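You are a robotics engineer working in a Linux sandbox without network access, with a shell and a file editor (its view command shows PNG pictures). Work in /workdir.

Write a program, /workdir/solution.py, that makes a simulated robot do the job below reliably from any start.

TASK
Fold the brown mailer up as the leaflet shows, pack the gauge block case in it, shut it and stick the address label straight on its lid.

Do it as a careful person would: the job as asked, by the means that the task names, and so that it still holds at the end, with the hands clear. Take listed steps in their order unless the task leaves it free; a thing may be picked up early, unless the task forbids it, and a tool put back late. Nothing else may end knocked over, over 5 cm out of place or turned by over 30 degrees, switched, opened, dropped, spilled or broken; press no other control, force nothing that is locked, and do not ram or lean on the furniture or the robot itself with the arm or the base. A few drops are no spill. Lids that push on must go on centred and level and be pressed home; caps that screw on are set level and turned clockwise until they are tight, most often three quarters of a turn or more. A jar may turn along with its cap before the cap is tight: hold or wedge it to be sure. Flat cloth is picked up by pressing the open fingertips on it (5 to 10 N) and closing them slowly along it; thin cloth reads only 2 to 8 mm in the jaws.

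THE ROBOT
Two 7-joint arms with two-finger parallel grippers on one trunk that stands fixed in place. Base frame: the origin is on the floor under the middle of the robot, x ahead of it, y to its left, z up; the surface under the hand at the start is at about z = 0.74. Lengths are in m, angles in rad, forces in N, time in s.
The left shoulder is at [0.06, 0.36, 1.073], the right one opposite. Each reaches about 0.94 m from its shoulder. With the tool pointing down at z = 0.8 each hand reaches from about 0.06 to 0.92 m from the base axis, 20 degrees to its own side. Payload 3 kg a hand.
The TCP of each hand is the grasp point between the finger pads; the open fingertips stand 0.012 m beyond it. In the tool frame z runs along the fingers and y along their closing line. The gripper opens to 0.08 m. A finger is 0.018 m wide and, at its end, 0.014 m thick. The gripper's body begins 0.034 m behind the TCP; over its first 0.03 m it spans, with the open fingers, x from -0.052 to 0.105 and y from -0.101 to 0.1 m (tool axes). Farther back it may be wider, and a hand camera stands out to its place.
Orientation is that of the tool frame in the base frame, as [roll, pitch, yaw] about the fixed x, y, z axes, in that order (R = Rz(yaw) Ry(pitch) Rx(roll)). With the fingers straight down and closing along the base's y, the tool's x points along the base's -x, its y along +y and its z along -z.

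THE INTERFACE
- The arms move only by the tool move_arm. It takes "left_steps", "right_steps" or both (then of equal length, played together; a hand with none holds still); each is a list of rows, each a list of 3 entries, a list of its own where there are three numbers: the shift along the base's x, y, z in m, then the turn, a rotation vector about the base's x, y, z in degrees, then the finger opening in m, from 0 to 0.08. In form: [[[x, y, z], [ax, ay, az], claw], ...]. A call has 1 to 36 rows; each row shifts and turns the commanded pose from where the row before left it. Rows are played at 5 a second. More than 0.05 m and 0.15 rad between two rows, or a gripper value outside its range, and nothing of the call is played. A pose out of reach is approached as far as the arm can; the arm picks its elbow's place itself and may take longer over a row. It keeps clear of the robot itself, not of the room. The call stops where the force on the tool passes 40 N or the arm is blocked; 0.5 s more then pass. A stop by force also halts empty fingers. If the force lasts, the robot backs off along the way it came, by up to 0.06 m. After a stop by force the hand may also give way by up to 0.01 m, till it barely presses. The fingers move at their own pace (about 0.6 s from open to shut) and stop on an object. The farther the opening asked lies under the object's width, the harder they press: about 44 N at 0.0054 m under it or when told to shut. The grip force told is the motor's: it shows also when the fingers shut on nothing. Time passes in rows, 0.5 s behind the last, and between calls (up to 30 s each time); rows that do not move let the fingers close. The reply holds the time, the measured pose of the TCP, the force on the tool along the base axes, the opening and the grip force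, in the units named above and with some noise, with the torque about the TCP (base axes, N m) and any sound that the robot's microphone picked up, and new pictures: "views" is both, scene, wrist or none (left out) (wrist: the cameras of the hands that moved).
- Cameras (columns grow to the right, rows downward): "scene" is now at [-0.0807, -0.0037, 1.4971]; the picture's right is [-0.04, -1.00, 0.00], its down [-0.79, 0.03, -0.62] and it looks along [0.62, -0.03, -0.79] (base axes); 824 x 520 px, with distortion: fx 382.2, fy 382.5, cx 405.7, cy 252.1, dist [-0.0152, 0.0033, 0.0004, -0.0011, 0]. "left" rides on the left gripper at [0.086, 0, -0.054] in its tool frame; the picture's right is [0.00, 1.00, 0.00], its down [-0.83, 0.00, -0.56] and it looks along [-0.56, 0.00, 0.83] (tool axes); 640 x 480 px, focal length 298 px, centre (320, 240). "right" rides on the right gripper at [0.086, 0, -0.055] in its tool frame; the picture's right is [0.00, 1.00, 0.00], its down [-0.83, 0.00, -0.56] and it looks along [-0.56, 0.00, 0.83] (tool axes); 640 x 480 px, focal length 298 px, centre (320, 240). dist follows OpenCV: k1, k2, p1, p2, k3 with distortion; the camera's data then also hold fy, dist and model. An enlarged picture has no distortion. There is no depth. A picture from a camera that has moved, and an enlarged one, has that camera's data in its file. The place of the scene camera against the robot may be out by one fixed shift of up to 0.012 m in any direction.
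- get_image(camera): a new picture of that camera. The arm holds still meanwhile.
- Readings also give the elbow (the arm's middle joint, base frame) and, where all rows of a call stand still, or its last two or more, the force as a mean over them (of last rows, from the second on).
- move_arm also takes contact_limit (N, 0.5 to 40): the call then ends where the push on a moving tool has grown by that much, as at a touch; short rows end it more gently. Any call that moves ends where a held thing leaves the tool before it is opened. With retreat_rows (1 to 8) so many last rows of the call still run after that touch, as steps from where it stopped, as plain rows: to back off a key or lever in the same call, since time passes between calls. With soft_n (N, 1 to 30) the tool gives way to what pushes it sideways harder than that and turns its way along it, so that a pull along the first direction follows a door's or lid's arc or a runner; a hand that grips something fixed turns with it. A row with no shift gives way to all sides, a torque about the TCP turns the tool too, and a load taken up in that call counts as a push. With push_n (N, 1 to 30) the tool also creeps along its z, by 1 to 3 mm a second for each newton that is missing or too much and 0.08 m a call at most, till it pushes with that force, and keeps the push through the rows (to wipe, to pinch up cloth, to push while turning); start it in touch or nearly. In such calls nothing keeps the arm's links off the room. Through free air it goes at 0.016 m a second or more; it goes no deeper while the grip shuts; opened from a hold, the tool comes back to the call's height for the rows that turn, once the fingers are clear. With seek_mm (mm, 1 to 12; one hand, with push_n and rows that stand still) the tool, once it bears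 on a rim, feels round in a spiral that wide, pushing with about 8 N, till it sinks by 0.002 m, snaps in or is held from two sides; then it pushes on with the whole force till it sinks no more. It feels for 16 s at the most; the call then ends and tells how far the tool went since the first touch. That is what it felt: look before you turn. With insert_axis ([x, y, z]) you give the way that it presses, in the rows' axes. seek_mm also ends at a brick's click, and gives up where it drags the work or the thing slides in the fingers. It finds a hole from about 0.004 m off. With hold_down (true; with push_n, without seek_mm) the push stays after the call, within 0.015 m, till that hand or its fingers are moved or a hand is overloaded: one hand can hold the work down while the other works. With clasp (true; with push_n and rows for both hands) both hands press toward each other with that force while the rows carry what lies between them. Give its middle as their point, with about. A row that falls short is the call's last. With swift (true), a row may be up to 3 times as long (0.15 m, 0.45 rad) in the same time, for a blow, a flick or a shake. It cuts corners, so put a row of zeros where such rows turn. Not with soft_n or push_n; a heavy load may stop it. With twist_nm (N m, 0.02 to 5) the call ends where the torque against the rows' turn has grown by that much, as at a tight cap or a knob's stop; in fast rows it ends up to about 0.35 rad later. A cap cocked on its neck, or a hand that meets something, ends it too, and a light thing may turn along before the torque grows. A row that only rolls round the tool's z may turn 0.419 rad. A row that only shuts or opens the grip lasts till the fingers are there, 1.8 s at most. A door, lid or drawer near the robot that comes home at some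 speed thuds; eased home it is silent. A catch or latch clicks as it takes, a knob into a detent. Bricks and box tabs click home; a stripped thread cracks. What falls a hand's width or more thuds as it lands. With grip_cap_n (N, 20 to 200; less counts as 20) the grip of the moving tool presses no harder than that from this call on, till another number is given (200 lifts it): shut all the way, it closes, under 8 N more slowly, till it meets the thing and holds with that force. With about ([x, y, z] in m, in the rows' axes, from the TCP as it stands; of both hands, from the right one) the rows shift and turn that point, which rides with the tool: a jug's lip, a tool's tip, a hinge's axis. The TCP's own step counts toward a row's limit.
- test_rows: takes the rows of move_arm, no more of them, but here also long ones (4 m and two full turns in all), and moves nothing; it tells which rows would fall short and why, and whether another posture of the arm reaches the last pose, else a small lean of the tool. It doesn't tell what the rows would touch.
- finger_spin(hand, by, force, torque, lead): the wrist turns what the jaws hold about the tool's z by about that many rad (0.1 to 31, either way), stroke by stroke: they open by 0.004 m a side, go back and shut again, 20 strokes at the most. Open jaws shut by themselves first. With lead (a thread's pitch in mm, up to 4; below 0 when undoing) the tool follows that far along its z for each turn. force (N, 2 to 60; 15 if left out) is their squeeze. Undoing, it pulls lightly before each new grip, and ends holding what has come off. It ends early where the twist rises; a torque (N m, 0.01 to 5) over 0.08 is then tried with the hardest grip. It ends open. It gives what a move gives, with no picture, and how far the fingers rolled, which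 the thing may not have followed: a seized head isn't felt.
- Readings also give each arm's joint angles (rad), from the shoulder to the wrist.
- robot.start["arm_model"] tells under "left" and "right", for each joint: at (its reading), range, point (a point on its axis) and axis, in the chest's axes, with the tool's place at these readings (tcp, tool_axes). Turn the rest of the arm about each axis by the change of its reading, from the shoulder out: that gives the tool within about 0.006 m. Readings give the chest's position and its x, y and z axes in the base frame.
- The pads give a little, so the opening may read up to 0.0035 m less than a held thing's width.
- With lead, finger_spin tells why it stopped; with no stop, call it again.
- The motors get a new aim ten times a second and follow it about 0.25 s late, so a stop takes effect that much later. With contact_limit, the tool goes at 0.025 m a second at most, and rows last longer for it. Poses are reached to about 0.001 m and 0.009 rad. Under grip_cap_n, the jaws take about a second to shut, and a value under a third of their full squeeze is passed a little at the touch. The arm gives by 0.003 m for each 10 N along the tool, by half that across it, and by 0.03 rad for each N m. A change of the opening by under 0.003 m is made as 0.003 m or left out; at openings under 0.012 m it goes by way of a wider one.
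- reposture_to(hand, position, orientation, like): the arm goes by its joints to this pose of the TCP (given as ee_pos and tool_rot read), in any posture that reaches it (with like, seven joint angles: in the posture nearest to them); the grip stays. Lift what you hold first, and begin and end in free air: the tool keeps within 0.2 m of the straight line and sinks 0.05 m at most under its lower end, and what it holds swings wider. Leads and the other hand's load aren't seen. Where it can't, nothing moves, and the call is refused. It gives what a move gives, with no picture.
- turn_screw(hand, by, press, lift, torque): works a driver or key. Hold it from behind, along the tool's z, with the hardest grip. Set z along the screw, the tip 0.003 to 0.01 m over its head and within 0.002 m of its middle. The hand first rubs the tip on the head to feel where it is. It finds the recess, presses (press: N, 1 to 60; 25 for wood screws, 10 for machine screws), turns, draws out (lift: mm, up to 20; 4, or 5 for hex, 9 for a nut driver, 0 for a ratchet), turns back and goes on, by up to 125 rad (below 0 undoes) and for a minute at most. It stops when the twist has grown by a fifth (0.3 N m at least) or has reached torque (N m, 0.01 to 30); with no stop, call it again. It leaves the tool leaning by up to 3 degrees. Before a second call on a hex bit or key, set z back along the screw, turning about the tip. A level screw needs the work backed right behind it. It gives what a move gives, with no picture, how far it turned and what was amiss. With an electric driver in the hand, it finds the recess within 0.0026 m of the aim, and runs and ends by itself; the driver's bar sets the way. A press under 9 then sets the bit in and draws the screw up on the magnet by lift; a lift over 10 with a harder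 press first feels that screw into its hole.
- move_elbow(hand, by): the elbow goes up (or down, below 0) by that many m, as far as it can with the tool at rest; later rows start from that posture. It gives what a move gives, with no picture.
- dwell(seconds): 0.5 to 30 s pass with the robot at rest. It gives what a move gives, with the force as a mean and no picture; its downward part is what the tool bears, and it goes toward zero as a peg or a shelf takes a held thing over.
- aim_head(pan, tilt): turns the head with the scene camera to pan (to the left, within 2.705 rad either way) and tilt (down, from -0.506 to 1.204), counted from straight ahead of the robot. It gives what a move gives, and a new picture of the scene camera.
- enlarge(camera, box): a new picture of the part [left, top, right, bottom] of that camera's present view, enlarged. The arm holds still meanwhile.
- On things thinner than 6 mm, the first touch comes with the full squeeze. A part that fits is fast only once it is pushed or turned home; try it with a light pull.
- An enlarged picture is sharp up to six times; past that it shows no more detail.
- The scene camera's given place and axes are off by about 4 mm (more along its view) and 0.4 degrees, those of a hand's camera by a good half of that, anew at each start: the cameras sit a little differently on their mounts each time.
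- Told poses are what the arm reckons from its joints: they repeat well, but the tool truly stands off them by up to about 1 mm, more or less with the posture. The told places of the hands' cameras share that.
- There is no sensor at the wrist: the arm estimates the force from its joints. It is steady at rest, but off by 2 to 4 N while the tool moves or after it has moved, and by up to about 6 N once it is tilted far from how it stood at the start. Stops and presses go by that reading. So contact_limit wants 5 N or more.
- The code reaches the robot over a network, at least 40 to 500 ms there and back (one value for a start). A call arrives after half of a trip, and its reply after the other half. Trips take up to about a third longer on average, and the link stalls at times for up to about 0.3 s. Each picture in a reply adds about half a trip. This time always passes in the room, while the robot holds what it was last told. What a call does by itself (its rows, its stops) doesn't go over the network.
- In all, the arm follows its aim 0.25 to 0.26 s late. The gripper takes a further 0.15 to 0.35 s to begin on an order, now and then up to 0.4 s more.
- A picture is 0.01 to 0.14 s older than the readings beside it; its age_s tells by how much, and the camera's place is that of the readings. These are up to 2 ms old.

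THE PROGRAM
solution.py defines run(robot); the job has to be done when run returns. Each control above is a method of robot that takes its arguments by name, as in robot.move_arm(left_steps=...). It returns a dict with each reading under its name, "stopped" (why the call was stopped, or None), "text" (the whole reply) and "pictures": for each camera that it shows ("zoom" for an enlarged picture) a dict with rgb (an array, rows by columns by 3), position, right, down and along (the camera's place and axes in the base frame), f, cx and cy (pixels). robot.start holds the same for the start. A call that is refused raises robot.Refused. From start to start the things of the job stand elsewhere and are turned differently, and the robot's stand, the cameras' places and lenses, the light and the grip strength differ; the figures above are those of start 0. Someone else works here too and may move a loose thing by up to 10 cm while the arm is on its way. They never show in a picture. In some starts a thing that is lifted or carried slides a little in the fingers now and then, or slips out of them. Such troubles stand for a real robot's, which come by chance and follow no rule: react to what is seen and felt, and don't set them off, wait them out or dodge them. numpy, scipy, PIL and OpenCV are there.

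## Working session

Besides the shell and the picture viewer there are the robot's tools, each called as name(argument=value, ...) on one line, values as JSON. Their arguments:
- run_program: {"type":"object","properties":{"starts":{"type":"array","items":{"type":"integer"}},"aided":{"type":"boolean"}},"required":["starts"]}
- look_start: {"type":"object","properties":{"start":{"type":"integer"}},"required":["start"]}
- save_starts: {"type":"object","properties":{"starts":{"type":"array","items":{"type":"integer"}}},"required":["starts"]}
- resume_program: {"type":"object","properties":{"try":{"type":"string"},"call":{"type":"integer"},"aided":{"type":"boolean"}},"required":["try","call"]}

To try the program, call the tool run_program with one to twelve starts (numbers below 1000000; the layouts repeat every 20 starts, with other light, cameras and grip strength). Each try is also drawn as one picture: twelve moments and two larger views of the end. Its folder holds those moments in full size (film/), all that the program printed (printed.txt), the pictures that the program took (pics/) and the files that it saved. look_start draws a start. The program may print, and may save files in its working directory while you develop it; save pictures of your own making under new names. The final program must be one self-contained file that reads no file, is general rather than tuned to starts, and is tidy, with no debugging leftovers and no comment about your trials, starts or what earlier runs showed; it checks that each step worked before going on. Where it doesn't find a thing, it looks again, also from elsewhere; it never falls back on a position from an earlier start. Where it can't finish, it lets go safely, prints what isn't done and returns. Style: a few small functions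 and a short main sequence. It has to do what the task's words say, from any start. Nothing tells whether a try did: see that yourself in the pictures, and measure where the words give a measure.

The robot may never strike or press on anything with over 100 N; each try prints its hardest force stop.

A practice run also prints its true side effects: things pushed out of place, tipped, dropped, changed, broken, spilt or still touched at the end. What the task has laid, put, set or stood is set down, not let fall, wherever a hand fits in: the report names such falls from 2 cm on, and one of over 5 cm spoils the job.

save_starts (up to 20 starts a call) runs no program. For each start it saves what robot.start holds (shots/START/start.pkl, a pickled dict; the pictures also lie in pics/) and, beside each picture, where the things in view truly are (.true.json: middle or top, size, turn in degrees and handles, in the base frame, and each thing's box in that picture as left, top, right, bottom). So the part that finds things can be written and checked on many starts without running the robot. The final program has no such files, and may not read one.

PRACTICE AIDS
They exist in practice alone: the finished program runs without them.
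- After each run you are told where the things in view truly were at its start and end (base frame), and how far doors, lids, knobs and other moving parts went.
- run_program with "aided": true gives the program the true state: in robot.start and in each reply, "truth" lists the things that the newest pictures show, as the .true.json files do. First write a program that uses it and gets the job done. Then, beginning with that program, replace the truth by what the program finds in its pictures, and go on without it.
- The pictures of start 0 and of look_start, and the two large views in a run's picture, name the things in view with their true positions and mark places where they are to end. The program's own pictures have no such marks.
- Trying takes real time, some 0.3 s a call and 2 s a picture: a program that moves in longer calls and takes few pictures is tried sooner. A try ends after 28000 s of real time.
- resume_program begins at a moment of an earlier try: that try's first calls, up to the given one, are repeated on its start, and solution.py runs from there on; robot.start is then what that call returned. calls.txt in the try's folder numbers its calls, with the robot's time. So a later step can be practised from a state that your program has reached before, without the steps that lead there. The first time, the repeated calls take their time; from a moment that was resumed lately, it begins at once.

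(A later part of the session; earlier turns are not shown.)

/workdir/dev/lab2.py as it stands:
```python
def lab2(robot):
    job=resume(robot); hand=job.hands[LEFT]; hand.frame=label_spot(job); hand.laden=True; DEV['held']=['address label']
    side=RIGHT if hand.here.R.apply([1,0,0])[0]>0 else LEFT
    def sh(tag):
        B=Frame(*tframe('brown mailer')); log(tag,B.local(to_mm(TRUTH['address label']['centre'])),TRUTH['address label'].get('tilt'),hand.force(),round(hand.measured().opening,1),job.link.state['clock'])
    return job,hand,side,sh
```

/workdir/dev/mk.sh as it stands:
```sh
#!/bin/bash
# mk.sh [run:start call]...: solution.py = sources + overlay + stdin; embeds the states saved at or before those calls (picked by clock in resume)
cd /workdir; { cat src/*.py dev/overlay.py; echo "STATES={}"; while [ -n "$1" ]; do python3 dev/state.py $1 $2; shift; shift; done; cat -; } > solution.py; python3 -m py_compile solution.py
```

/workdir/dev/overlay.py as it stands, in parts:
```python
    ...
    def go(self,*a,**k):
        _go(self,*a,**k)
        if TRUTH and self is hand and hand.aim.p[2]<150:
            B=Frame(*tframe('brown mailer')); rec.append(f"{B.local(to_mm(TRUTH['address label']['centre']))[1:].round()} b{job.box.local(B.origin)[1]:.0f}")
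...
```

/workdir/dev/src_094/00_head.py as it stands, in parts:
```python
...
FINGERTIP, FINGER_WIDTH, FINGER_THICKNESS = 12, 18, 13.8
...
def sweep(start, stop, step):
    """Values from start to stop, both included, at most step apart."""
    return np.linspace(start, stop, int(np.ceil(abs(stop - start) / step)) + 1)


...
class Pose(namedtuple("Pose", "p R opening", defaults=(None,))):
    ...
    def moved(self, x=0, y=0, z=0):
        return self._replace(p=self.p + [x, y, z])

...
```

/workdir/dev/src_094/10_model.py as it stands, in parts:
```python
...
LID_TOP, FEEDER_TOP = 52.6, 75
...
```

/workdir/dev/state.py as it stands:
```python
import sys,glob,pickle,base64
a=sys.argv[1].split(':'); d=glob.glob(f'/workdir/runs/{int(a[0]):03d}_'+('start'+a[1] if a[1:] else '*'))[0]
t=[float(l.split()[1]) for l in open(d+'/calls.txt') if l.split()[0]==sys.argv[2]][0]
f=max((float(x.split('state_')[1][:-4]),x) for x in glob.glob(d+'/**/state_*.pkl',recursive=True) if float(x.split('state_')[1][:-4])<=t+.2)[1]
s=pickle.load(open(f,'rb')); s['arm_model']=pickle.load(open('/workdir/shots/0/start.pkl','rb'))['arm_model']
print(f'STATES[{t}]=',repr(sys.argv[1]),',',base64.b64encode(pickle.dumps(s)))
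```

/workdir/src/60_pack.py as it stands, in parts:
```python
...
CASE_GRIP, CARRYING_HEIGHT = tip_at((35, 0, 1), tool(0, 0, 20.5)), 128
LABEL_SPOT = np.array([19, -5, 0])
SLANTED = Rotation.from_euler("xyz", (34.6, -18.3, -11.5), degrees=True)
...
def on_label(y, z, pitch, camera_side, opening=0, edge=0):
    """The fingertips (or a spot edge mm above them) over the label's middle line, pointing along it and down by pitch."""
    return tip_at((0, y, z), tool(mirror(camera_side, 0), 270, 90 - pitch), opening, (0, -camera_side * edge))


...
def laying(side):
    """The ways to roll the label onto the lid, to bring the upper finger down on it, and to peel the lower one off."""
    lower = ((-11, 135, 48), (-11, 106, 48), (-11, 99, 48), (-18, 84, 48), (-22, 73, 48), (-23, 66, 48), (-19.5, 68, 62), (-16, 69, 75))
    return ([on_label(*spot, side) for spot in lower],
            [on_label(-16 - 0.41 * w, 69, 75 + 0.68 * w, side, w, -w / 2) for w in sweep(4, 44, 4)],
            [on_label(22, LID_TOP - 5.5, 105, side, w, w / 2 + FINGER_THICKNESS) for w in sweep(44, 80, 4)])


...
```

```bash
cd /workdir; grep -H "^END" runs/08[7-9]_*/log.txt runs/09[0-5]_*/log.txt | awk -F'[:/]' '{print $2, $4}' | sed 's/END addre//; s/gauge.*//' | awk '!s[$1]++' | column -c 200; cat src/45_job.py
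```

```text
# ---------------------------------------------------------------- keeping track of things

ANYWHERE = grid(sweep(220, 900, 12), sweep(-500, 450, 12))
Thing = namedtuple("Thing", "name slabs marks contrast")
GAUGE_CASE = Thing("gauge block case", [CASE], [
    ("maroon", grid([-58, -46, 46, 58], [-17, 0, 17], [24])),
    ("plate", grid([-26, -13, 0, 13, 26], [-9, 9], [24]))], lambda view: view.light)
PACKED_CASE = GAUGE_CASE._replace(slabs=[CASE + CARD * UP], contrast=lambda view: -view.warm)
CASE_ON_EDGE = GAUGE_CASE._replace(slabs=[block(135, 24, 0, 52)], marks=[
    ("maroon", grid([-62, -50, -13, 13, 50, 62], [-8, 8], [52]))])
WAITING_LABEL = Thing("address label", [LABEL], [
    ("white", grid([-25, 25], [-33, -16, 0, 16, 33], [FEEDER_TOP])),
    ("dark", np.r_[grid([-48, -38, 38, 48], [0, 20, 40], [FEEDER_TOP]), grid([-40, 0, 40], [48, 68, 88], [FEEDER_TOP])])],
    lambda view: -view.light)
STUCK_LABEL = Thing("address label", [LABEL + [0, 0, LID_TOP - FEEDER_TOP]], [
    ("white", grid([-25, 25], [-33, -16, 0, 16, 33], [LID_TOP])),
    ("card", grid([-38, 38], [-30, 0, 30], [LID_TOP]))], lambda view: view.warm)


def seek(thing, views, places, yaws=np.arange(-180, 180, 7.5)):
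    """The thing's likeliest place, and how well its colours (in the first view) and its edges (in all) agree there."""
    place, _ = search(views[:1], thing.marks, places, yaws)
    place, score = search(views[:1], thing.marks, place[:2] + grid(*[sweep(-15, 15, 3)] * 2), place[2] + sweep(-8, 8, 2))
    place, share = match(views, partial(placed, views, thing.slabs), place, [10, 10, 8], (8, 6, 3), thing.contrast)
    return Frame(*place), score, share


def find(thing, views, places=ANYWHERE, *yaws):
    frame, score, share = seek(thing, views, places, *yaws)
    if score < 0.7 or share < 0.3:
        raise Trouble(f"the {thing.name} is not to be seen")
    return frame


def find_near(thing, views, place, reach=24):
    return find(thing, views, place[:2] + grid(*[sweep(-reach, reach, 6)] * 2), place[2] + sweep(-20, 20, 5))


class Job:
    """What is known of the table, the mailer, the case and the label."""

    def __init__(self, robot):
        self.link = Link(robot)
        self.hands = self.link.hands
        self.errors = {camera: np.zeros(6) for camera in ("scene", *HANDS.values())}
        self.folds = dict.fromkeys(PANELS, 0.0)
        self.box = self.case = self.label = self.room = self.scene = self.lay_label = None
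        self.shunned, self.doubted, self.clicked, self.lifted = [], {}, dict.fromkeys(HANDS, 0), False

    def shape(self):
        return mailer_shape(self.folds)

    def mailer(self):
        return Thing("mailer", list(self.shape().values()), card_marks(self.folds), lambda view: view.pale)

    def prepare(self, paths, out=0):
        make_room(self, list(paths.items()))
        self.take_up(paths, out)

    def take_up(self, paths, out=0):
        """Brings these hands over the starts of their paths, and any other hand out of the way."""
        for hand in set(self.hands.values()) - set(paths):
            hand.park()
        for hand, path in paths.items():
            hand.prepare(self.box, path, out)
        hand, path = next(iter(paths.items()))
        self.approach(hand, path[0])

    def approach(self, hand, pose):
        """Brings the hand near this pose and makes sure that the mailer still stands where it stood."""
        hand.descend(pose.raised(min(pose.p[2] + 40, HOVER)))
        self.confirm(self.view(hand.name))

    def confirm(self, view):
        if outline_match(view, map(self.box.point, self.shape().values())) < 0.6:
            self.doubt("mailer", self.box)

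    def recognise(self, thing, frame, hand):
        """Makes sure with this hand's camera that a small thing still stands where it was found."""
        views = [self.view(hand.name)]
        place, share = match(views, partial(placed, views, thing.slabs), frame.place, [3, 3, 2], (10, 6, 3), thing.contrast)
        if share < 0.3 or np.abs((place - frame.place) / [7, 7, 4]).max() > 1:
            self.doubt(thing.name, frame)

    def doubt(self, name, frame):
        """Takes a thing for moved, unless it was doubted at this very place before and found there again."""
        if np.abs(frame.origin - self.doubted.get(name, np.inf)).max() > 3:
            self.doubted[name] = frame.origin
            raise Trouble(f"the {name} seems to have been moved")

    def view(self, camera):
        view = View(camera, self.link.call("get_image", camera=camera)["pictures"][camera], self.errors)
        parts = [part for hand in self.hands.values() for part in hand_parts([hand.measured()])[:2 if hand.name == camera else 6]]
        if camera != "scene":
            ahead = [part for part in parts if ((part - view.eye) @ view.axes[2]).min() > 20]
            view.hidden = cv2.dilate(view.cover(map(view.project, ahead)), np.ones((15, 15)))
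        return view

    def zoom(self, centre, radius):
        """The scene camera's enlarged picture of a ball round this centre."""
        size = np.array(self.scene.light.shape[::-1])
        half = size / size[1] * min(self.scene.picture["f"] * radius / np.linalg.norm(centre - self.scene.eye), size[1] / 2)
        middle = np.clip(self.scene.project(centre), half, size - half)
        reply = self.link.call("enlarge", camera="scene", box=np.r_[middle - half, middle + half].astype(int).tolist())
        return View("scene", reply["pictures"]["zoom"], self.errors)

    def stand_back(self):
        for hand in self.hands.values():
            hand.rise()
        for hand in self.hands.values():
            hand.park()

    def watch(self, hand):
        x, y, _ = self.box.point([0, 30, 0])
        hand.park(np.clip(x, 400, 700), -hand.side * np.clip(200 - hand.side * y, -60, 520))

    def views(self):
        for hand in self.hands.values():
            hand.rise()
        for hand in self.hands.values():
            self.watch(hand)
        return [self.zoom(self.box.point([0, 40, 50]), 220), *map(self.view, HANDS.values())]

    def survey(self, pan, tilt):
        """Finds everything, and measures on the flat blank how the cameras truly sit."""
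        self.stand_back()
        self.link.call("aim_head", pan=pan, tilt=tilt)
        self.scene = self.view("scene")
        self.box = find(self.mailer(), [self.scene])
        middle = self.box.point([0, 50, 0])
        views = [self.zoom(middle, 220)]
        for side, hand in self.hands.items():
            for camera in (180, -90 * side, -10 * side):
                x, y, _ = middle + 90 * heading(camera)
                with suppress(OutOfReach):
                    hand.prepare(Frame(), [Pose(np.array([np.clip(x, 340, 660), side * min(side * y, 120), 320]), tool(camera), 80)])
                    views.append(self.view(hand.name))
            hand.park()
        self.calibrate(views)
        self.case, self.label = self.locate(GAUGE_CASE), self.locate(WAITING_LABEL)
        self.room = Room(self.scene, [*map(self.box.point, self.mailer().slabs), *self.loose()])

    def calibrate(self, views):
        slabs, cameras = self.mailer().slabs, list(self.errors)

        def predict(values):
            errors = dict(zip(cameras, values[3:].reshape(-1, 6)))
            return [[view.project(Frame(*values[:3]).point(s), errors[view.camera]) for s in slabs] for view in views]

        guess = np.r_[self.box.place, np.zeros(18)]
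        spread = np.r_[20, 20, 5, np.repeat([8, 0.4, 2, 0.25, 2, 0.25], 3)]
        values, share = match(views, predict, guess, spread, (24, 12, 6, 3))
        if share < 0.7:
            raise Trouble("the pictures of the blank do not agree")
        self.box = Frame(*values[:3])
        self.errors.update(zip(cameras, values[3:].reshape(-1, 6)))

    def locate(self, thing, places=ANYWHERE):
        """Finds a small thing in an enlarged view of the scene camera, or else with the hands' cameras."""
        self.stand_back()
        self.scene = self.view("scene")
        rough, _ = search([self.scene], thing.marks, places, np.arange(-180, 180, 10))
        with suppress(Trouble):
            return find_near(thing, [self.zoom(np.r_[rough[:2], thing.slabs[0][0, 1, 2]], 170)], rough)
        for x, hand in product((450, 620), self.hands.values()):
            with suppress(Trouble):
                self.stand_back()
                hand.park(x, -330 * hand.side)
                return find(thing, [self.view(hand.name)], places)
        raise Trouble(f"the {thing.name} is not to be seen")

    def follow_case(self):
        """Takes note if the case, while it is not yet packed, is seen at another place."""
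        with suppress(Trouble):
            case = find_near(GAUGE_CASE, [self.zoom(self.case.origin, 200)], self.case.place, 114)
            if np.linalg.norm(case.origin - self.box.origin) > 60:
                self.case = case

    def loose(self):
        return [self.case.point(CASE), self.label.point(FEEDER), self.label.point(LABEL * [1.4, 1.3, 1])]

    def look(self, expected={}):
        """Measures the mailer's place and folds; seeks it all over the table if it is not where it was."""
        for _ in range(4):
            place, folds, share = fit_mailer(self.views(), self.box.place, self.folds, expected)
            if share > 0.55 and np.linalg.norm(place - self.box.place) < 50:
                self.box, self.folds = Frame(*place), folds
                return
            if share < 0.55:
                self.stand_back()
                swing = 180 if self.folds["front"] < 15 else 60
                place, _ = search([self.view("scene")], card_marks(self.folds), ANYWHERE, self.box.yaw + sweep(-swing, swing, 7.5))
            self.box = Frame(*place)
        raise Trouble("the mailer is not to be seen in the shape it should have")

bash: column: command not found
```

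```bash
cd /workdir; grep -H "^END" runs/08[7-9]_*/log.txt runs/09[0-5]_*/log.txt | awk -F'[:/]' '{print $2, $4}' | sed 's/END addre//; s/gauge.*//; s/_start/:/' | awk '!s[$1]++' | tr -s ' ' | paste - - - | cut -c1-170
```

```text
088:61 [-99. 78.3 75. ] -16.00 0 	088:62 [-177.7 68.4 75. ] -1.00 0 	088:69 [21.1 1.6 50. ] 0.00 3 
088:71 [-191.5 -7.7 75. ] 13.00 0 	088:72 [21.4 2.2 50. ] 0.00 3 	088:73 [-217.6 -47.9 75. ] -16.00 0 
088:74 [21.4 0.3 50. ] -1.00 3 	088:75 [-114.6 84.9 75. ] -5.00 0 	088:76 [20.9 1. 50. ] -1.00 3 
088:78 [-144.6 -210.2 75. ] 81.00 0 	088:79 [-155.1 110.6 75. ] 12.00 0 	089:61 [366.9 97.6 75. ] -50.00 0 
090:80 [-158.2 217.2 75. ] 11.00 0 	090:84 [21.5 1.8 50. ] -1.00 3 	090:85 [20. 1. 50.] 0.00 3 
090:86 [21.4 2.2 50. ] 1.00 3 	090:87 [22. 1.8 50. ] 1.00 3 	090:88 [21. 1.2 50. ] 0.00 1 
090:90 [19.6 2. 50. ] 0.00 3 	090:91 [-174. 217.4 75. ] 11.00 0 	090:93 [-182.6 191.1 75. ] -21.00 0 
090:97 [20.1 4.6 50. ] 0.00 3 	090:98 [21.5 2.4 50. ] 1.00 3 	091:100 [19.6 0.3 50. ] 0.00 3 
091:101 [21.2 3.6 50. ] 1.00 3 	091:102 [23. 2.4 50. ] 1.00 3 	091:103 [22.4 1.5 50. ] 0.00 3 
091:106 [19.6 2.2 51. ] 0.00 0 	091:109 [21.6 3. 50. ] 0.00 3 	091:110 [19.1 2.8 50. ] 0.00 3 
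091:111 [-11.9 489.8 75. ] 1.00 0 	091:112 [21. 1. 50.] 0.00 3 	091:113 [22.2 2.9 50. ] 0.00 3 
091:114 [-212.3 107.5 75. ] -10.00 0 	091:118 [19.8 21.3 51. ] 1.00 3 	095:120 [18.1 -3.7 50. ] 0.00 3 
095:124 [21.2 0.1 50. ] 1.00 3 	095:125 [20. -5. 50.] -1.00 3 	095:127 [20.6 13.9 50. ] -1.00 3 
095:128 [19.6 -1.5 50. ] 0.00 3 	095:131 [19.7 -3.5 50. ] 0.00 3 	095:134 [20.9 -2.7 50. ] 0.00 3 
095:135 [19.8 -4. 50. ] 0.00 3 	095:136 [19.8 -3.2 50. ] 0.00 3 	095:137 [-126.7 199.8 75. ] -53.00 0 
095:138 [23. -3. 50.] 0.00 3 	095:139 [21. -3.3 50. ] 0.00 3 	
```

```bash
cd /workdir; { cat dev/lab2.py; cat <<'E'
def laying(side):
    lower = ((-11, 135), (-11, 106), (-11, 99), (-18, 84), (-22, 73), (-23, 66))
    return ([on_label(*spot, 48, side) for spot in lower],
            [on_label(-23 - 0.25 * w, 66 + 0.07 * w, 48 + 1.3 * w, side, w, -w / 2) for w in sweep(4, 44, 2.5)],
            [on_label(22, LID_TOP - 5.5, 105, side, w, w / 2 + FINGER_THICKNESS) for w in sweep(44, 80, 4)])
def run(robot):
    job,hand,side,sh=lab2(robot)
    lower,spread,peel=laying(side)
    hand.go(lower[1], step=15); sh('l1')
    hand.go(*lower[2:], step=3); sh('low')
    hand.laden = False
    hand.go(*spread, spread[-1], yielding=True)
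    sh('spread')
    hand.go(peel[0], step=1.5, yielding=True)
    sh('p0')
    hand.go(*peel, peel[-1], peel[-1].moved(y=-2, z=12), yielding=True)
    sh('end')
E
} | dev/mk.sh 95:127 670
```

```text
(no output)
```

resume_program(try="095_start127", call=670, aided=true)

```text
start 127: the program ran to its end; ended at 1290 s after 6 calls; force stops 0; side effects: none; picture: runs/102_start127/film.png
truly, at the start (base frame, m): brown mailer middle [0.562, -0.181, 0.741], turned -77.0 degrees; gauge block case middle [0.733, -0.317, 0.752], turned 11.0 degrees; brown mailer inside top [0.566, -0.18, 0.743], turned -77.0 degrees; address label middle [0.686, 0.148, 0.815], turned -104.0 degrees; square plug gauge middle [0.524, -0.507, 0.786], turned -90.0 degrees; small round plug gauge middle [0.58, -0.507, 0.786], turned -90.0 degrees; brown mailer right front ear middle [0.512, -0.302, 0.741], turned to -0.0 degrees (shut 90.0, open 0.0); brown mailer right inner wall middle [0.599, -0.345, 0.741], turned to 0.0 degrees (shut 90.0, open 0.0); brown mailer right wall top middle [0.593, -0.318, 0.741], turned to 0.0 degrees (shut 90.0, open 0.0); brown mailer right outer wall middle [0.587, -0.291, 0.741], turned to -0.0 degrees (shut 90.0, open 0.0); triangle plug gauge middle [0.636, -0.507, 0.786], turned -90.0 degrees; brown mailer front wall middle [0.487, -0.198, 0.741], turned to 0.0 degrees (shut 90.0, open 0.0); gauge holder middle [0.608, -0.507, 0.748], turned -90.0 degrees; brown mailer right back ear middle [0.659, -0.269, 0.741], turned to 0.0 degrees (shut 90.0, open 0.0); large round plug gauge middle [0.692, -0.507, 0.786], turned -90.0 degrees; brown mailer back wall middle [0.637, -0.164, 0.741], turned to -0.0 degrees (shut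 90.0, open 0.0)
truly, at the end (base frame, m): brown mailer middle [0.48, -0.008, 0.741], turned -73.0 degrees; brown mailer inside top [0.483, -0.006, 0.743], turned -73.0 degrees; address label middle [0.482, -0.029, 0.79], turned -74.0 degrees; brown mailer lid middle [0.48, -0.007, 0.788], turned to 91.4 degrees (shut 90.0, open 0.0); brown mailer front wall middle [0.429, -0.023, 0.766], turned to 89.3 degrees (shut 90.0, open 0.0); brown mailer tuck flap middle [0.432, -0.022, 0.765], turned to 88.0 degrees (shut 90.0, open 0.0); brown mailer right wall top middle [0.504, -0.089, 0.791], turned to 80.6 degrees (shut 90.0, open 0.0); brown mailer right lid wing middle [0.502, -0.081, 0.77], turned to 92.0 degrees (shut 90.0, open 0.0); brown mailer right front ear middle [0.475, -0.098, 0.765], turned to 89.4 degrees (shut 90.0, open 0.0); brown mailer right inner wall middle [0.503, -0.086, 0.767], turned to 98.5 degrees (shut 90.0, open 0.0); brown mailer right outer wall middle [0.505, -0.092, 0.766], turned to 89.5 degrees (shut 90.0, open 0.0); brown mailer back wall middle [0.529, 0.007, 0.766], turned to 91.2 degrees (shut 90.0, open 0.0); brown mailer left wall top middle [0.455, 0.074, 0.791], turned to 79.2 degrees (shut 90.0, open 0.0); brown mailer left lid wing middle [0.458, 0.066, 0.77], turned to 90.2 degrees (shut 90.0, open 0.0); brown mailer left inner wall middle [0.456, 0.07, 0.768], turned to 99.8 degrees (shut 90.0, open 0.0); brown mailer left outer wall middle [0.454, 0.077, 0.766], turned to 89.5 degrees (shut 90.0, open 0.0)
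truly, parts that move: brown mailer right front ear turns from 90 (shut) to 0 (open) degrees: -0 at the start, -0 to 89.4 on the way, 89.4 at the end; brown mailer right inner wall turns from 90 (shut) to 0 (open) degrees: 0 at the start, 0 to 98.5 on the way, 98.5 at the end; brown mailer right wall top turns from 90 (shut) to 0 (open) degrees: 0 at the start, 0 to 80.6 on the way, 80.6 at the end; brown mailer right outer wall turns from 90 (shut) to 0 (open) degrees: -0 at the start, -0 to 89.5 on the way, 89.5 at the end; brown mailer front wall turns from 90 (shut) to 0 (open) degrees: 0 at the start, 0 to 89.3 on the way, 89.3 at the end; brown mailer right back ear turns from 90 (shut) to 0 (open) degrees: 0 at the start, 0 to 0 on the way, 0 at the end; brown mailer back wall turns from 90 (shut) to 0 (open) degrees: -0 at the start, -0 to 91.5 on the way, 91.2 at the end; brown mailer lid turns from 90 (shut) to 0 (open) degrees: 91.1 at the start, 91.1 to 91.5 on the way, 91.4 at the end
```

```bash
cd /workdir; cat runs/102_start127/log.txt | cut -c1-150
```

```text
l1 [21.2  0.8 84. ] 52 [-0.6 -2.6 -1.5] 0.30 1276.40
low [20.9 -0.1 63. ] 5 [-1.3 -1.4 -0.6] 0.30 1280.50
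spread [20.6 -1.1 61. ] 2 [ 1.   1.6 -0.4] 44.60 1285.30
p0 [20.7 -4.2 50. ] 3 [-1.8  0.5  9.5] 44.20 1287.00
end [20.7 -4.2 50. ] 3 [-0.4  0.8 -1.4] 79.90 1290.10
```

```bash
cd /workdir; python3 - <<'E'
s=open('solution.py').read()
s=s.replace("    lower,spread,peel=laying(side)\n","    lower,spread,peel=laying(side); lower=[p.moved(z=3) for p in lower]; spread=[p.moved(z=3) for p in spread]\n")
open('solution.py','w').write(s)
E
```

```text
(no output)
```

resume_program(try="095_start127", call=670, aided=true)

```text
start 127: the program ran to its end; ended at 1291 s after 6 calls; force stops 0; side effects: none; picture: runs/103_start127/film.png
truly, at the start (base frame, m): brown mailer middle [0.562, -0.181, 0.741], turned -77.0 degrees; gauge block case middle [0.733, -0.317, 0.752], turned 11.0 degrees; brown mailer inside top [0.566, -0.18, 0.743], turned -77.0 degrees; address label middle [0.686, 0.148, 0.815], turned -104.0 degrees; square plug gauge middle [0.524, -0.507, 0.786], turned -90.0 degrees; small round plug gauge middle [0.58, -0.507, 0.786], turned -90.0 degrees; brown mailer right front ear middle [0.512, -0.302, 0.741], turned to -0.0 degrees (shut 90.0, open 0.0); brown mailer right inner wall middle [0.599, -0.345, 0.741], turned to 0.0 degrees (shut 90.0, open 0.0); brown mailer right wall top middle [0.593, -0.318, 0.741], turned to 0.0 degrees (shut 90.0, open 0.0); brown mailer right outer wall middle [0.587, -0.291, 0.741], turned to -0.0 degrees (shut 90.0, open 0.0); triangle plug gauge middle [0.636, -0.507, 0.786], turned -90.0 degrees; brown mailer front wall middle [0.487, -0.198, 0.741], turned to 0.0 degrees (shut 90.0, open 0.0); gauge holder middle [0.608, -0.507, 0.748], turned -90.0 degrees; brown mailer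 right back ear middle [0.659, -0.269, 0.741], turned to 0.0 degrees (shut 90.0, open 0.0); large round plug gauge middle [0.692, -0.507, 0.786], turned -90.0 degrees; brown mailer back wall middle [0.637, -0.164, 0.741], turned to -0.0 degrees (shut 90.0, open 0.0)
truly, at the end (base frame, m): brown mailer middle [0.479, -0.008, 0.741], turned -73.0 degrees; brown mailer inside top [0.483, -0.006, 0.743], turned -73.0 degrees; address label middle [0.481, -0.029, 0.79], turned -74.0 degrees; brown mailer lid middle [0.48, -0.007, 0.788], turned to 91.4 degrees (shut 90.0, open 0.0); brown mailer front wall middle [0.429, -0.023, 0.766], turned to 89.3 degrees (shut 90.0, open 0.0); brown mailer tuck flap middle [0.431, -0.022, 0.765], turned to 88.0 degrees (shut 90.0, open 0.0); brown mailer right wall top middle [0.504, -0.089, 0.791], turned to 80.5 degrees (shut 90.0, open 0.0); brown mailer right lid wing middle [0.501, -0.081, 0.77], turned to 92.0 degrees (shut 90.0, open 0.0); brown mailer right front ear middle [0.475, -0.098, 0.765], turned to 89.4 degrees (shut 90.0, open 0.0); brown mailer right inner wall middle [0.502, -0.086, 0.768], turned to 98.5 degrees (shut 90.0, open 0.0); brown mailer right outer wall middle [0.505, -0.092, 0.766], turned to 89.5 degrees (shut 90.0, open 0.0); brown mailer back wall middle [0.529, 0.007, 0.766], turned to 91.2 degrees (shut 90.0, open 0.0); brown mailer left wall top middle [0.455, 0.074, 0.791], turned to 79.3 degrees (shut 90.0, open 0.0); brown mailer left lid wing middle [0.457, 0.066, 0.77], turned to 90.2 degrees (shut 90.0, open 0.0); brown mailer left inner wall middle [0.456, 0.07, 0.768], turned to 99.7 degrees (shut 90.0, open 0.0); brown mailer left outer wall middle [0.454, 0.077, 0.766], turned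 to 89.5 degrees (shut 90.0, open 0.0)
truly, parts that move: brown mailer right front ear turns from 90 (shut) to 0 (open) degrees: -0 at the start, -0 to 89.4 on the way, 89.4 at the end; brown mailer right inner wall turns from 90 (shut) to 0 (open) degrees: 0 at the start, 0 to 98.5 on the way, 98.5 at the end; brown mailer right wall top turns from 90 (shut) to 0 (open) degrees: 0 at the start, 0 to 80.5 on the way, 80.5 at the end; brown mailer right outer wall turns from 90 (shut) to 0 (open) degrees: -0 at the start, -0 to 89.5 on the way, 89.5 at the end; brown mailer front wall turns from 90 (shut) to 0 (open) degrees: 0 at the start, 0 to 89.3 on the way, 89.3 at the end; brown mailer right back ear turns from 90 (shut) to 0 (open) degrees: 0 at the start, 0 to 0 on the way, 0 at the end; brown mailer back wall turns from 90 (shut) to 0 (open) degrees: -0 at the start, -0 to 91.5 on the way, 91.2 at the end; brown mailer lid turns from 90 (shut) to 0 (open) degrees: 91.1 at the start, 91.1 to 91.4 on the way, 91.4 at the end
```

```bash
cd /workdir; cat runs/103_start127/log.txt | cut -c1-150; cat src/00_head.py src/10_model.py
```

```text
l1 [21.2  0.8 86. ] 51 [-0.8 -2.8 -1.6] 0.30 1276.40
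low [21.8 -0.4 64. ] 11 [-0.4 -0.1 -0.7] 0.30 1280.40
spread [21.6 -4.5 50. ] 2 [1.1 1.2 0. ] 44.60 1285.30
p0 [21.6 -4.5 50. ] 3 [-2.7  0.5  8.9] 44.20 1287.40
end [20.7 -4.2 50. ] 3 [0.4 0.7 0. ] 79.50 1290.50
"""Folds the brown mailer, packs the gauge block case in it, shuts it and labels it.

Lengths are in mm, heights count from the table top and angles are in degrees. Hand paths are
given in the frame of the thing worked on. The mailer's frame sits in the middle of its floor,
with x to its right (side +1) and y toward its lid.
"""
import re
from collections import namedtuple
from contextlib import suppress
from functools import partial
from itertools import islice, product

import cv2
import numpy as np
from scipy import ndimage
from scipy.optimize import least_squares
from scipy.spatial.transform import Rotation

TABLE_TOP = np.array([0, 0, 0.74])
LEFT, RIGHT = -1, 1
HANDS = {LEFT: "left", RIGHT: "right"}
UP = np.array([0.0, 0.0, 1.0])
FINGERTIP, FINGER_WIDTH, FINGER_THICKNESS = 12, 18, 13.8
HOVER = 260


class Trouble(Exception):
    """A step did not go as planned."""


class OutOfReach(Trouble):
    """An arm cannot take a pose."""


# ---------------------------------------------------------------- geometry

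def to_mm(position):
    return (np.array(position) - TABLE_TOP) * 1000


def turn(axis, angle):
    return Rotation.from_euler(axis, angle, degrees=True)


def heading(angle):
    return np.array([np.cos(np.radians(angle)), np.sin(np.radians(angle)), 0 * angle])


def sweep(start, stop, step):
    """Values from start to stop, both included, at most step apart."""
    return np.linspace(start, stop, int(np.ceil(abs(stop - start) / step)) + 1)


def grid(*axes):
    return np.stack(np.meshgrid(*axes, indexing="ij"), -1).reshape(-1, len(axes)).astype(float)


class Pose(namedtuple("Pose", "p R opening", defaults=(None,))):
    """A hand's TCP, orientation and opening (None leaves the opening as it is)."""

    def moved(self, x=0, y=0, z=0):
        return self._replace(p=self.p + [x, y, z])

    def backed(self, distance):
        return self._replace(p=self.p - self.R.apply([0, 0, distance]))

    def raised(self, height):
        return self.moved(z=max(0, height - self.p[2]))

    def opened(self, opening):
        return self._replace(opening=opening)


def between(start, end, step, swing):
    """Poses after start up to end, at most step mm and swing rad apart."""
    spin = (end.R * start.R.inv()).as_rotvec()
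    count = max(np.linalg.norm(end.p - start.p) / step, np.linalg.norm(spin) / swing)
    return [Pose(start.p + share * (end.p - start.p), Rotation.from_rotvec(share * spin) * start.R, end.opening)
            for share in sweep(0, 1, 1 / max(count - 1e-3, 1))[1:]]


class Frame:
    """Where a thing stands on the table; its place is (x, y, yaw)."""

    def __init__(self, x=0.0, y=0.0, yaw=0.0):
        self.place, self.origin, self.yaw, self.R = np.array([x, y, yaw], float), np.array([x, y, 0.0]), yaw, turn("z", yaw)

    def point(self, p):
        return np.asarray(p, float) @ self.R.as_matrix().T + self.origin

    def local(self, p):
        return (np.asarray(p, float) - self.origin) @ self.R.as_matrix()

    def pose(self, pose):
        return Pose(self.point(pose.p), self.R * pose.R, pose.opening)


def tool(camera, toward=0, lean=0):
    """Fingers down, the hand's camera out along one heading, the hand leaning toward another."""
    return Rotation.from_rotvec(np.radians(lean) * heading(toward + 90)) * turn("z", camera) * turn("x", 180)


def mirror(side, angle):
    """A heading given for the right side, as it is on this side."""
    return angle if side == RIGHT else 180 - angle


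def tip_at(point, R, opening=0, offset=(0, 0)):
    """The pose with the fingertips' middle, or a spot offset from it in tool axes, at this point."""
    return Pose(np.array(point, float) - R.apply([*offset, FINGERTIP]), R, opening)


def standoff(normal, R, half=FINGER_THICKNESS / 2, depth=0):
    """How far from a surface the middle of a fingertip is when its corner, or its side depth mm up, touches."""
    m = R.inv().apply(normal)
    return FINGER_WIDTH / 2 * abs(m[0]) + half * abs(m[1]) + max(0, depth * m[2])


def against(point, normal, R, opening=0, finger=0, depth=0):
    """The pose in which the fingertips (or finger -1 or 1 alone) lie against a surface at this point."""
    gap = standoff(normal, R, FINGER_THICKNESS / 2 if finger else FINGER_THICKNESS + opening / 2, depth)
    return tip_at(point + gap * normal, R, opening, (0, finger * (opening + FINGER_THICKNESS) / 2))


# ---------------------------------------------------------------- shapes

CARD = 2.8
Panel = namedtuple("Panel", "parent hinge axis outline")


def both_sides(half):
    return half + [(-x, y) for x, y in half[::-1]]


def both_ends(half):
    return half + [(x, -y) for x, y in half[::-1]]


def mailer_panels():
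    """The blank's panels, each hinged on an earlier one; a fold of 0 is flat, 90 is square.

    The floor's own angle tells how far the mailer has rocked back onto its lid.
    """
    panels = {
        "floor": Panel(None, (0, 52.5), (-1, 0), both_sides([(87, -52.5), (87, 52.5)])),
        "front": Panel("floor", (0, -52.5), (-1, 0), both_sides([(12, -101.6), (86, -101.6), (86, -52.5)])),
        "back": Panel("floor", (0, 52.5), (1, 0), both_sides([(86, 52.5), (86, 102.4)])),
        "lid": Panel("back", (0, 101.3), (1, 0), both_sides([(78, 101.3), (78, 204.7)])),
        "tuck": Panel("lid", (0, 203.3), (1, 0), both_sides(
            [(73, 203.3), (73, 226), (70.2, 236.6), (62.4, 244.6), (51.5, 247.4)])),
    }
    ear = [(85, 55.6), (130, 55.6), (134.3, 59.6), (134.3, 84), (109, 98.8), (85, 100.2)]
    for side, name in HANDS.items():
        for part, parent, hinge, outline in (
                ("back ear", "back", 85, ear),
                ("front ear", "front", 85, [(x, -y) for x, y in ear]),
                ("wall", "floor", 88, both_ends([(88, 54.3), (138.7, 54.3)])),
                ("rim", f"{name} wall", 137.3, both_ends([(137.3, 50.5), (144, 50.5)])),
                ("liner", f"{name} rim", 144, both_ends([(144, 50.3), (192.4, 47.2)])),
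                ("wing", "lid", 77, [(77, 104.7), (84, 106), (91, 110), (98, 116), (105, 124.5), (111.5, 135),
                                     (118, 148), (118, 183.8), (77, 197.8)])):
            panels[f"{name} {part}"] = Panel(parent, (side * hinge, 0), (0, -side), [(side * x, y) for x, y in outline])
    return panels


PANELS = mailer_panels()


def slab(outline, bottom, top):
    """Corners of a flat piece: [corner, face, xyz]."""
    return np.array([[(x, y, bottom), (x, y, top)] for x, y in outline], float)


def block(length, width, bottom, top):
    return slab(both_sides([(length / 2, -width / 2), (length / 2, width / 2)]), bottom, top)


def panel_poses(folds):
    """Each panel's turn and shift out of the flat blank, with the creases folded by these angles."""
    bends = Rotation.from_rotvec([np.radians(folds.get(name, 0)) * np.array([*panel.axis, 0]) for name, panel in PANELS.items()])
    poses = {}
    for (name, panel), bend in zip(PANELS.items(), bends.as_matrix()):
        hinge = np.array([*panel.hinge, CARD / 2])
        matrix, shift = poses.get(panel.parent, (np.eye(3), np.zeros(3)))
        poses[name] = matrix @ bend, matrix @ (hinge - bend @ hinge) + shift
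    return poses


def mailer_shape(folds):
    return {name: slab(PANELS[name].outline, 0, CARD) @ matrix.T + shift for name, (matrix, shift) in panel_poses(folds).items()}


def blank_map():
    """For each square mm of the flat blank (counted from -256), its panel's number from 1 on."""
    chart = np.zeros((512, 512), np.uint8)
    for number, panel in enumerate(PANELS.values(), 1):
        cv2.fillPoly(chart, [np.int32(np.round(panel.outline))[:, ::-1] + 256], number)
    return chart


def blank_edges():
    """Spots 5 mm apart along the blank's cut edges and rims, and the index of the panel of each."""
    spots = []
    for index, (name, panel) in enumerate(PANELS.items()):
        corners = np.array(panel.outline)
        hinges = [other for other in PANELS.values() if other.parent == name or other is panel]
        for start, end in zip(corners, np.roll(corners, -1, 0)):
            for spot in np.linspace(start, end, int(np.linalg.norm(end - start) / 5) + 1, endpoint=False):
                if min(abs((spot - other.hinge) @ other.axis[::-1]) for other in hinges) > 2:
                    spots.append((*spot, CARD / 2, index))
    return np.array(spots)[:, :3], np.int32(spots)[:, 3]


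BLANK_MAP, (EDGE_SPOTS, EDGE_PANELS) = blank_map(), blank_edges()
CASE = block(135, 52, 0, 24)
LID_TOP, FEEDER_TOP = 52.6, 75
FEEDER = block(120, 118, 0, FEEDER_TOP) + [0, 43, 0]
LABEL = block(60, 80, FEEDER_TOP, FEEDER_TOP + 0.3)


def hand_hulls(opening):
    """Convex parts of a gripper with its camera and wrist, in the tool frame."""
    reach = opening / 2
    fingers = [np.r_[grid([-9, 9], [s * reach, s * (reach + 14)], [12]),
                     grid([-10, 10], [s * (reach + 10), s * (reach + 26)], [-34])] for s in HANDS]
    body = np.r_[grid([-15, 15], [-92, 92], [-34]), grid([-24, 24], [-101, 101], [-48, -100])]
    camera = np.array([(x, y, z) for x, z in ((76, -62), (94, -49), (112, -73), (94, -86), (30, -100)) for y in (-20, 20)])
    return fingers + [body, camera, grid([-52, 30], [-18, 18], [-45, -90]), grid([-45, 45], [-45, 45], [-105, -260])]
```

```bash
cd /workdir; cp -r src dev/src_103; python3 - <<'E'
p='src/60_pack.py'; s=open(p).read()
old=s[s.index("    lower = ((-11, 135, 48)"):s.index("            [on_label(22, LID_TOP - 5.5")]
new='''    lower = ((-11, 135), (-11, 106), (-11, 99), (-18, 84), (-22, 73), (-23, 66))
    return ([on_label(y, z, 48, side) for y, z in lower],
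            [on_label(-23 - 0.25 * w, 66 + 0.07 * w, 48 + 1.3 * w, side, w, -w / 2) for w in sweep(4, 44, 2.5)],
'''
s=s.replace(old,new).replace("LABEL_SPOT = np.array([19, -5, 0])","LABEL_SPOT = np.array([19, -4, 0])")
open(p,'w').write(s)
E
cat src/30_eyes.py src/32_fit.py src/35_room.py
```

```text
# ---------------------------------------------------------------- seeing

def sample(image, pixels, outside=0.0):
    """The image's values at these places, interpolated."""
    flat = (pixels.reshape(-1, 2) - 0.5).astype(np.float32)
    rows = np.resize(flat, (len(flat) // 1000 + 1, 1000, 2))
    values = cv2.remap(image, rows, None, cv2.INTER_LINEAR, borderValue=outside)
    return values.reshape(-1)[:len(flat)].reshape(pixels.shape[:-1])


def ramp(value, low, high):
    return np.clip((value - low) / (high - low), 0, 1)


class View:
    """A picture, the camera that took it and what its colours look like."""

    def __init__(self, camera, picture, errors):
        self.camera, self.picture, self.errors = camera, picture, errors
        self.eye = to_mm(picture["position"])
        self.axes = np.array([picture["right"], picture["down"], picture["along"]])
        colour = np.log(cv2.GaussianBlur(picture["rgb"].astype(np.float32), (0, 0), 0.8) + 8)
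        grey = (np.ptp(colour, axis=2) < 0.25) & (colour[..., 1] > np.percentile(colour[..., 1], 30))
        red, green, blue = np.moveaxis(colour - np.median(colour[grey], axis=0), 2, 0)
        self.light, self.warm = green, red - blue
        self.card = ramp(self.warm, 0.2, 0.35) * ramp(red - green, 0.5, 0.4)
        self.maroon = ramp(red - green, 0.22, 0.32) * ramp(green - blue, -0.05, 0.05)
        self.plate = np.maximum(ramp(green - blue, 0.1, 0.2) * ramp(green, -0.3, -0.1), 0.6 * self.maroon)
        self.dark, self.white = ramp(green, -0.5, -0.8), ramp(green, -0.4, -0.1) * ramp(self.warm, 0.25, 0.15)
        self.pale = blue - 0.5 * red
        slope = np.hypot(*np.gradient(green))
        self.edges = cv2.GaussianBlur(ramp(slope, 0.02, 0.08), (0, 0), 1.2)
        self.hidden = np.zeros(green.shape, np.float32)

    def project(self, points, error=None):
        """Pixels of these points; error is the camera's shift and turn on its mount."""
        error = self.errors[self.camera] if error is None else error
        axes = Rotation.from_rotvec(np.radians(error[3:])).as_matrix() @ self.axes
        rays = (points - self.eye) @ axes.T - error[:3]
        flat = rays[..., :2] / np.maximum(rays[..., 2:], 5)
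        k1, k2 = self.picture.get("dist", (0, 0))[:2]
        radius = np.minimum((flat ** 2).sum(-1, keepdims=True), 4)
        return flat * (1 + k1 * radius + k2 * radius ** 2) * self.picture["f"] + [self.picture["cx"], self.picture["cy"]]

    def cover(self, outlines):
        """Mask of the convex hulls of these sets of pixels."""
        mask = np.zeros(self.hidden.shape, np.float32)
        for pixels in outlines:
            corners = np.round((np.clip(pixels.reshape(-1, 2), -1e5, 1e5) - 0.5) * 8).astype(np.int32)
            cv2.fillConvexPoly(mask, cv2.convexHull(corners), 1.0, shift=3)
        return mask

    def contour(self, slabs):
        """Places on the silhouette of projected slabs: corner, next corner, face, pixel, outward normal."""
        corners = np.concatenate(slabs)
        starts = np.cumsum([0] + [len(s) for s in slabs])
        follower = np.concatenate([np.roll(np.arange(a, b), -1) for a, b in zip(starts, starts[1:])])
        edges = np.stack([corners[follower] - corners] * 2, 2)
        counts = np.minimum(np.linalg.norm(edges[:, 0, 0], axis=1) / 5, 40).astype(int)
        index = np.repeat(np.arange(len(corners)), counts)
        share = np.concatenate([(np.arange(n) + 1) / (n + 1) for n in counts])
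        pixels = corners[index][:, :, None] + share[:, None, None, None] * edges[index]
        normals = edges[index][..., ::-1] * [[1, -1], [-1, 1]]
        normals /= np.linalg.norm(normals, axis=-1, keepdims=True) + 1e-9
        outermost = ((pixels - pixels[:, ::-1]) * normals).sum(-1) >= 0
        bare = sample(self.cover(slabs), pixels + 2.5 * normals, 1.0) < 0.2
        at, face, side = np.nonzero(outermost & bare & (sample(self.hidden, pixels, 1.0) == 0))
        return index[at], follower[index[at]], face, pixels[at, face, side], normals[at, face, side]

    def edge_offsets(self, pixels, normals, reach, contrast):
        """How far out along each normal the contrast rises most; nan where there is no edge."""
        steps = np.arange(-reach - 1, reach + 1.1, 0.5)
        profile = sample(contrast, pixels[:, None] + steps[:, None] * normals[:, None], np.nan)
        rise = np.nan_to_num(profile[:, 4:] - profile[:, :-4])
        steps = steps[2:-2]
        best = np.argmax((rise * np.exp(-0.7 * (steps / reach) ** 2))[:, 1:-1], axis=1) + 1
        before, peak, after = (rise[np.arange(len(best)), best + k] for k in (-1, 0, 1))
        between = np.clip(0.25 * (after - before) / np.maximum(2 * peak - before - after, 1e-6), -0.5, 0.5)
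        return np.where(peak > 0.06, steps[best] + between, np.nan)


def match(views, predict, guess, spread, reaches=(8, 4, 2.5), contrast=lambda view: view.pale):
    """Adjusts guess until the silhouettes predict(guess), one per view, lie on the edges seen.

    Returns the result and the share of the silhouette that then lies on an edge.
    """
    values = guess = np.array(guess, float)
    for reach in reaches:
        seen = []
        for view, slabs in zip(views, predict(values)):
            first, second, face, pixels, normals = view.contour(slabs)
            offsets = view.edge_offsets(pixels, normals, reach, contrast(view))
            seen.append((first, second, face, pixels + offsets[:, None] * normals))

        def distances(values):
            parts = []
            for slabs, (first, second, face, pixels) in zip(predict(values), seen):
                corners = np.concatenate(slabs)
                edge, away = corners[second, face] - corners[first, face], pixels - corners[first, face]
                parts.append((edge[:, 0] * away[:, 1] - edge[:, 1] * away[:, 0]) / np.linalg.norm(edge, axis=1))
            return np.concatenate(parts)

        def misfit(step):
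            off = np.nan_to_num(distances(guess + step * spread)) / (reach / 4)
            return np.r_[0.5 * np.sign(off) * np.sqrt(np.log1p(off ** 2)), step]

        values = guess + least_squares(misfit, (values - guess) / spread, method="lm", diff_step=1e-4,
                                       xtol=1e-4, ftol=1e-4).x * spread
    close = np.abs(distances(values)) < 1.5
    return values, close.sum() / (len(close) + 10)


def search(views, marks, places, yaws):
    """The place and yaw at which the marks, (colour, points of the thing), best meet their colours."""
    best = (-1, None)
    for yaw in yaws:
        score = 0
        for colour, points in marks:
            spots = turn("z", yaw).apply(points) + np.c_[places, np.zeros(len(places))][:, None]
            for view in views:
                score += sample(getattr(view, colour), view.project(spots)).mean(1) / len(marks) / len(views)
        if score.max() > best[0]:
            best = score.max(), np.r_[places[score.argmax()], yaw]
    return best[1], best[0]


ROLLED = {"front ear": 89, "back ear": 89, "rim": 85, "liner": 95}


def placed(views, slabs, place):
    slabs = list(map(Frame(*place).point, slabs))
    return [np.split(view.project(np.concatenate(slabs)), np.cumsum([len(s) for s in slabs])[:-1]) for view in views]


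def agreement(views, place, folds):
    """How well a mailer at this place, with these folds, accounts for the card and the cut edges seen (mm)."""
    frame = Frame(*place)
    matrices, shifts = map(np.array, zip(*panel_poses(folds).values()))
    matrices, shifts = frame.R.as_matrix() @ matrices, frame.point(shifts)
    spots = (matrices[EDGE_PANELS] @ EDGE_SPOTS[..., None])[..., 0] + shifts[EDGE_PANELS]
    total = 0
    for view, outlines in zip(views, placed(views, mailer_shape(folds).values(), place)):
        eyes, flat = (view.eye - shifts)[:, None] @ matrices, (spots - shifts[:, None]) @ matrices
        share = (flat[..., 2] - CARD / 2) / (flat[..., 2] - eyes[..., 2])
        cells = np.int32((flat + share[..., None] * (eyes - flat))[..., :2].clip(-255, 255) + 256.5)
        screened = (BLANK_MAP[cells[..., 0], cells[..., 1]] == np.arange(len(PANELS))[:, None] + 1) & (share > 0.008)
        pixels = view.project(spots[~screened.any(0)])
        edges = ((sample(view.edges, pixels) - 0.3) * (1 - sample(view.hidden, pixels, 1.0))).sum()
        area = np.vdot(view.cover(outlines), (2 * view.card - 1) * (1 - view.hidden))
        total += 5 * edges + area * (np.linalg.norm(view.eye - frame.origin) / view.picture["f"]) ** 2 / 8
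    return total


def climb(score, values, steps, rounds=4):
    """Pattern search for the best score, with steps that halve from round to round."""
    values, steps = np.array(values, float), np.diag(np.array(steps, float))
    best = score(values)
    for _ in range(rounds):
        for step in [*steps] * 2:
            for way in (step, -step):
                while (better := score(values + way)) > best:
                    values, best = values + way, better
        steps /= 2
    return values, best


def card_marks(folds):
    spots = [(0.6 * s[:, 1] + 0.4 * s[:, 1].mean(0))[::max(1, len(s) // 4)] for s in mailer_shape(folds).values()]
    return [("card", np.concatenate(spots))]


def fit_place(views, place, folds):
    """The mailer's place, sought round this one."""
    found, _ = search(views, card_marks(folds), place[:2] + grid(*[sweep(-130, 130, 10)] * 2), place[2] + sweep(-42, 42, 6))
    return max((climb(lambda p: agreement(views, p, folds), start, [8, 8, 4], 3) for start in (place, found)), key=lambda fit: fit[1])


def outline_match(view, slabs):
    """By how much there is more card just inside the outline of these slabs than just outside (1 at best)."""
    cover = view.cover(map(view.project, slabs))
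    inner, outer = (cv2.morphologyEx(cover, how, np.ones((41, 41))) for how in (cv2.MORPH_ERODE, cv2.MORPH_DILATE))
    return np.subtract(*[np.average(view.card, weights=band * (1 - view.hidden) + 1e-9) for band in (cover - inner, outer - cover)])


def fit_mailer(views, place, folds, expected):
    """The mailer's place and folds after a step that should have brought about the expected folds.

    Also gives the share of its silhouette that lies on edges seen.
    """
    fits = []
    for share in (1, 0.6, 0) if expected else (1,):
        trial = {**folds, **{name: folds[name] + share * (angle - folds[name]) for name, angle in expected.items()}}
        spot, score = fit_place(views, place, trial)
        for name in expected:
            angles = sweep(-30 if "ear" in name else 0, {"floor": 24, "lid": 90}.get(name, 120), 6)
            score, trial[name] = max((agreement(views, spot, {**trial, name: a}) - abs(a - trial[name]) / 2, a) for a in angles)
        fits.append((score, spot, trial))
    _, place, folds = max(fits, key=lambda fit: fit[0])
    locked = {f"{side} {part}": angle for side in HANDS.values() if folds[f"{side} wall"] > 75 for part, angle in ROLLED.items()}
    folds = {**folds, **locked}
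    names = [name for name in folds if name not in locked and (name in (*expected, "front", "back") or folds[name] > 15)]
    if 5 < folds["back"] < 40 and "floor" not in names:
        names.append("floor")
    guess = np.r_[place, [folds[name] for name in names]]

    def unpack(values):
        return values[:3], {**folds, **dict(zip(names, values[3:]))}

    def predict(values):
        place, folds = unpack(values)
        return placed(views, mailer_shape(folds).values(), place)

    values, _ = climb(lambda v: agreement(views, *unpack(v)) - 2 * np.abs(v - guess)[3:].sum(), guess, [2, 2, 1] + [4] * len(names), 3)
    values, share = match(views, predict, values, [3, 3, 1.5] + [1] * len(names), (5, 3))
    return *unpack(values), share


class Room:
    """The table's front edge, how far it is sure to reach to the left, and how high things stand on it."""

    CELL, CORNER, SIZE = 5, np.array([0, -750]), (200, 280)

    def __init__(self, scene, known):
        """The heights leave out the known slabs."""
        self.left = max(points[..., 1].max() for points in known)
        self.edge, self.slant = self.front_edge(scene)
        things = (scene.light < -0.85) | (scene.card + scene.maroon > 0.6)
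        things &= cv2.dilate(scene.cover(map(scene.project, known)), np.ones((9, 9))) == 0
        things = cv2.morphologyEx(np.float32(things), cv2.MORPH_OPEN, np.ones((2, 2)))
        things = cv2.morphologyEx(things, cv2.MORPH_CLOSE, np.ones((int(scene.picture["f"] / 9),) * 2))
        cells = grid(*map(np.arange, self.SIZE)) * self.CELL + self.CORNER
        standing, heights = self.behind_edge(cells) > 25, np.zeros(len(cells))
        for z in range(0, 260, 10):
            standing &= sample(things, scene.project(np.c_[cells, np.full(len(cells), z)])) > 0.5
            heights += 10 * standing
        heights = heights.reshape(self.SIZE)
        leaflet = cv2.morphologyEx(heights * (heights > 170), cv2.MORPH_OPEN, np.ones((1, 15)))
        with_white_margins = cv2.dilate(leaflet, np.ones((7, 19)))
        self.heights = np.maximum(heights, with_white_margins)

    @staticmethod
    def front_edge(scene):
        """The farthest straight line at which the light steps up: its x at y = 0, and its change with y."""
        xs, ys, slants = np.arange(150.0, 520, 2), sweep(-500, 200, 8), sweep(-0.15, 0.15, 0.01)
        spots = grid(xs, slants, ys)
        light = sample(scene.light, scene.project(np.c_[spots[:, 0] + spots[:, 1] * spots[:, 2], spots[:, 2], 0 * spots[:, 0]]))
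        light = light.reshape(len(xs), len(slants), len(ys))
        rise = np.percentile(light[4:] - light[:-4], 40, axis=2)
        lines = np.flatnonzero(rise.max(1) > 0.06)
        if not len(lines):
            raise Trouble("the table's edge is not to be seen")
        rise[:max(lines[-1] - 5, 0)] = 0
        row, column = np.unravel_index(rise.argmax(), rise.shape)
        return xs[row + 2], slants[column]

    def behind_edge(self, points):
        return points[..., 0] - self.edge - self.slant * points[..., 1]

    def footing(self, points):
        """How far in from the table's edges these points lie."""
        return np.minimum(self.behind_edge(points), self.left - points[..., 1])

    def clearance(self, slabs):
        """A function telling how far points, placed by rows of (x, y, yaw), stay from the things and these slabs."""
        heights = np.float32(self.heights)
        for points in slabs:
            points = points.reshape(-1, 3)
            corners = np.int32(np.round((points[:, 1::-1] - self.CORNER[::-1]) / self.CELL))
            heights = np.maximum(heights, cv2.fillConvexPoly(0 * heights, cv2.convexHull(corners), points[:, 2].max()))
        levels = np.array([cv2.distanceTransform(np.uint8(heights <= z), cv2.DIST_L2, 3).clip(0, 20) -
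                           cv2.distanceTransform(np.uint8(heights > z), cv2.DIST_L2, 3) for z in range(0, 280, 10)])

        def measure(points, places):
            places = np.array(places, float)
            if len(places) > 100:
                return np.concatenate([measure(points, part) for part in np.array_split(places, len(places) // 50)])
            spots = (points[:, 0] + 1j * points[:, 1]) * np.exp(1j * np.radians(places[..., 2:]))
            row, column = (np.int32((part + (places[..., k, None] - self.CORNER[k])) / self.CELL + 0.5).clip(0, self.SIZE[k] - 1)
                           for k, part in enumerate((spots.real, spots.imag)))
            return self.CELL * levels[np.int32((points[:, 2] - 5) // 10).clip(0, len(levels) - 1), row, column].min(-1)

        return measure


def underside(parts):
    """A thinned-out cloud of the lowest points of these convex parts."""
    parts = [part.reshape(-1, 3) for part in parts]
    points = np.concatenate([(share * part[:, None] + (1 - share) * part).reshape(-1, 3)
                             for part in parts for share in (0, 0.17, 0.33, 0.5)])
    points = points[np.argsort(points[:, 2])]
    return points[np.unique(np.round(points[:, :2] / 9), axis=0, return_index=True)[1]]


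def hand_parts(poses):
    return [pose.R.apply(hull) + pose.p for pose in poses for hull in hand_hulls(pose.opening or 0)]
```

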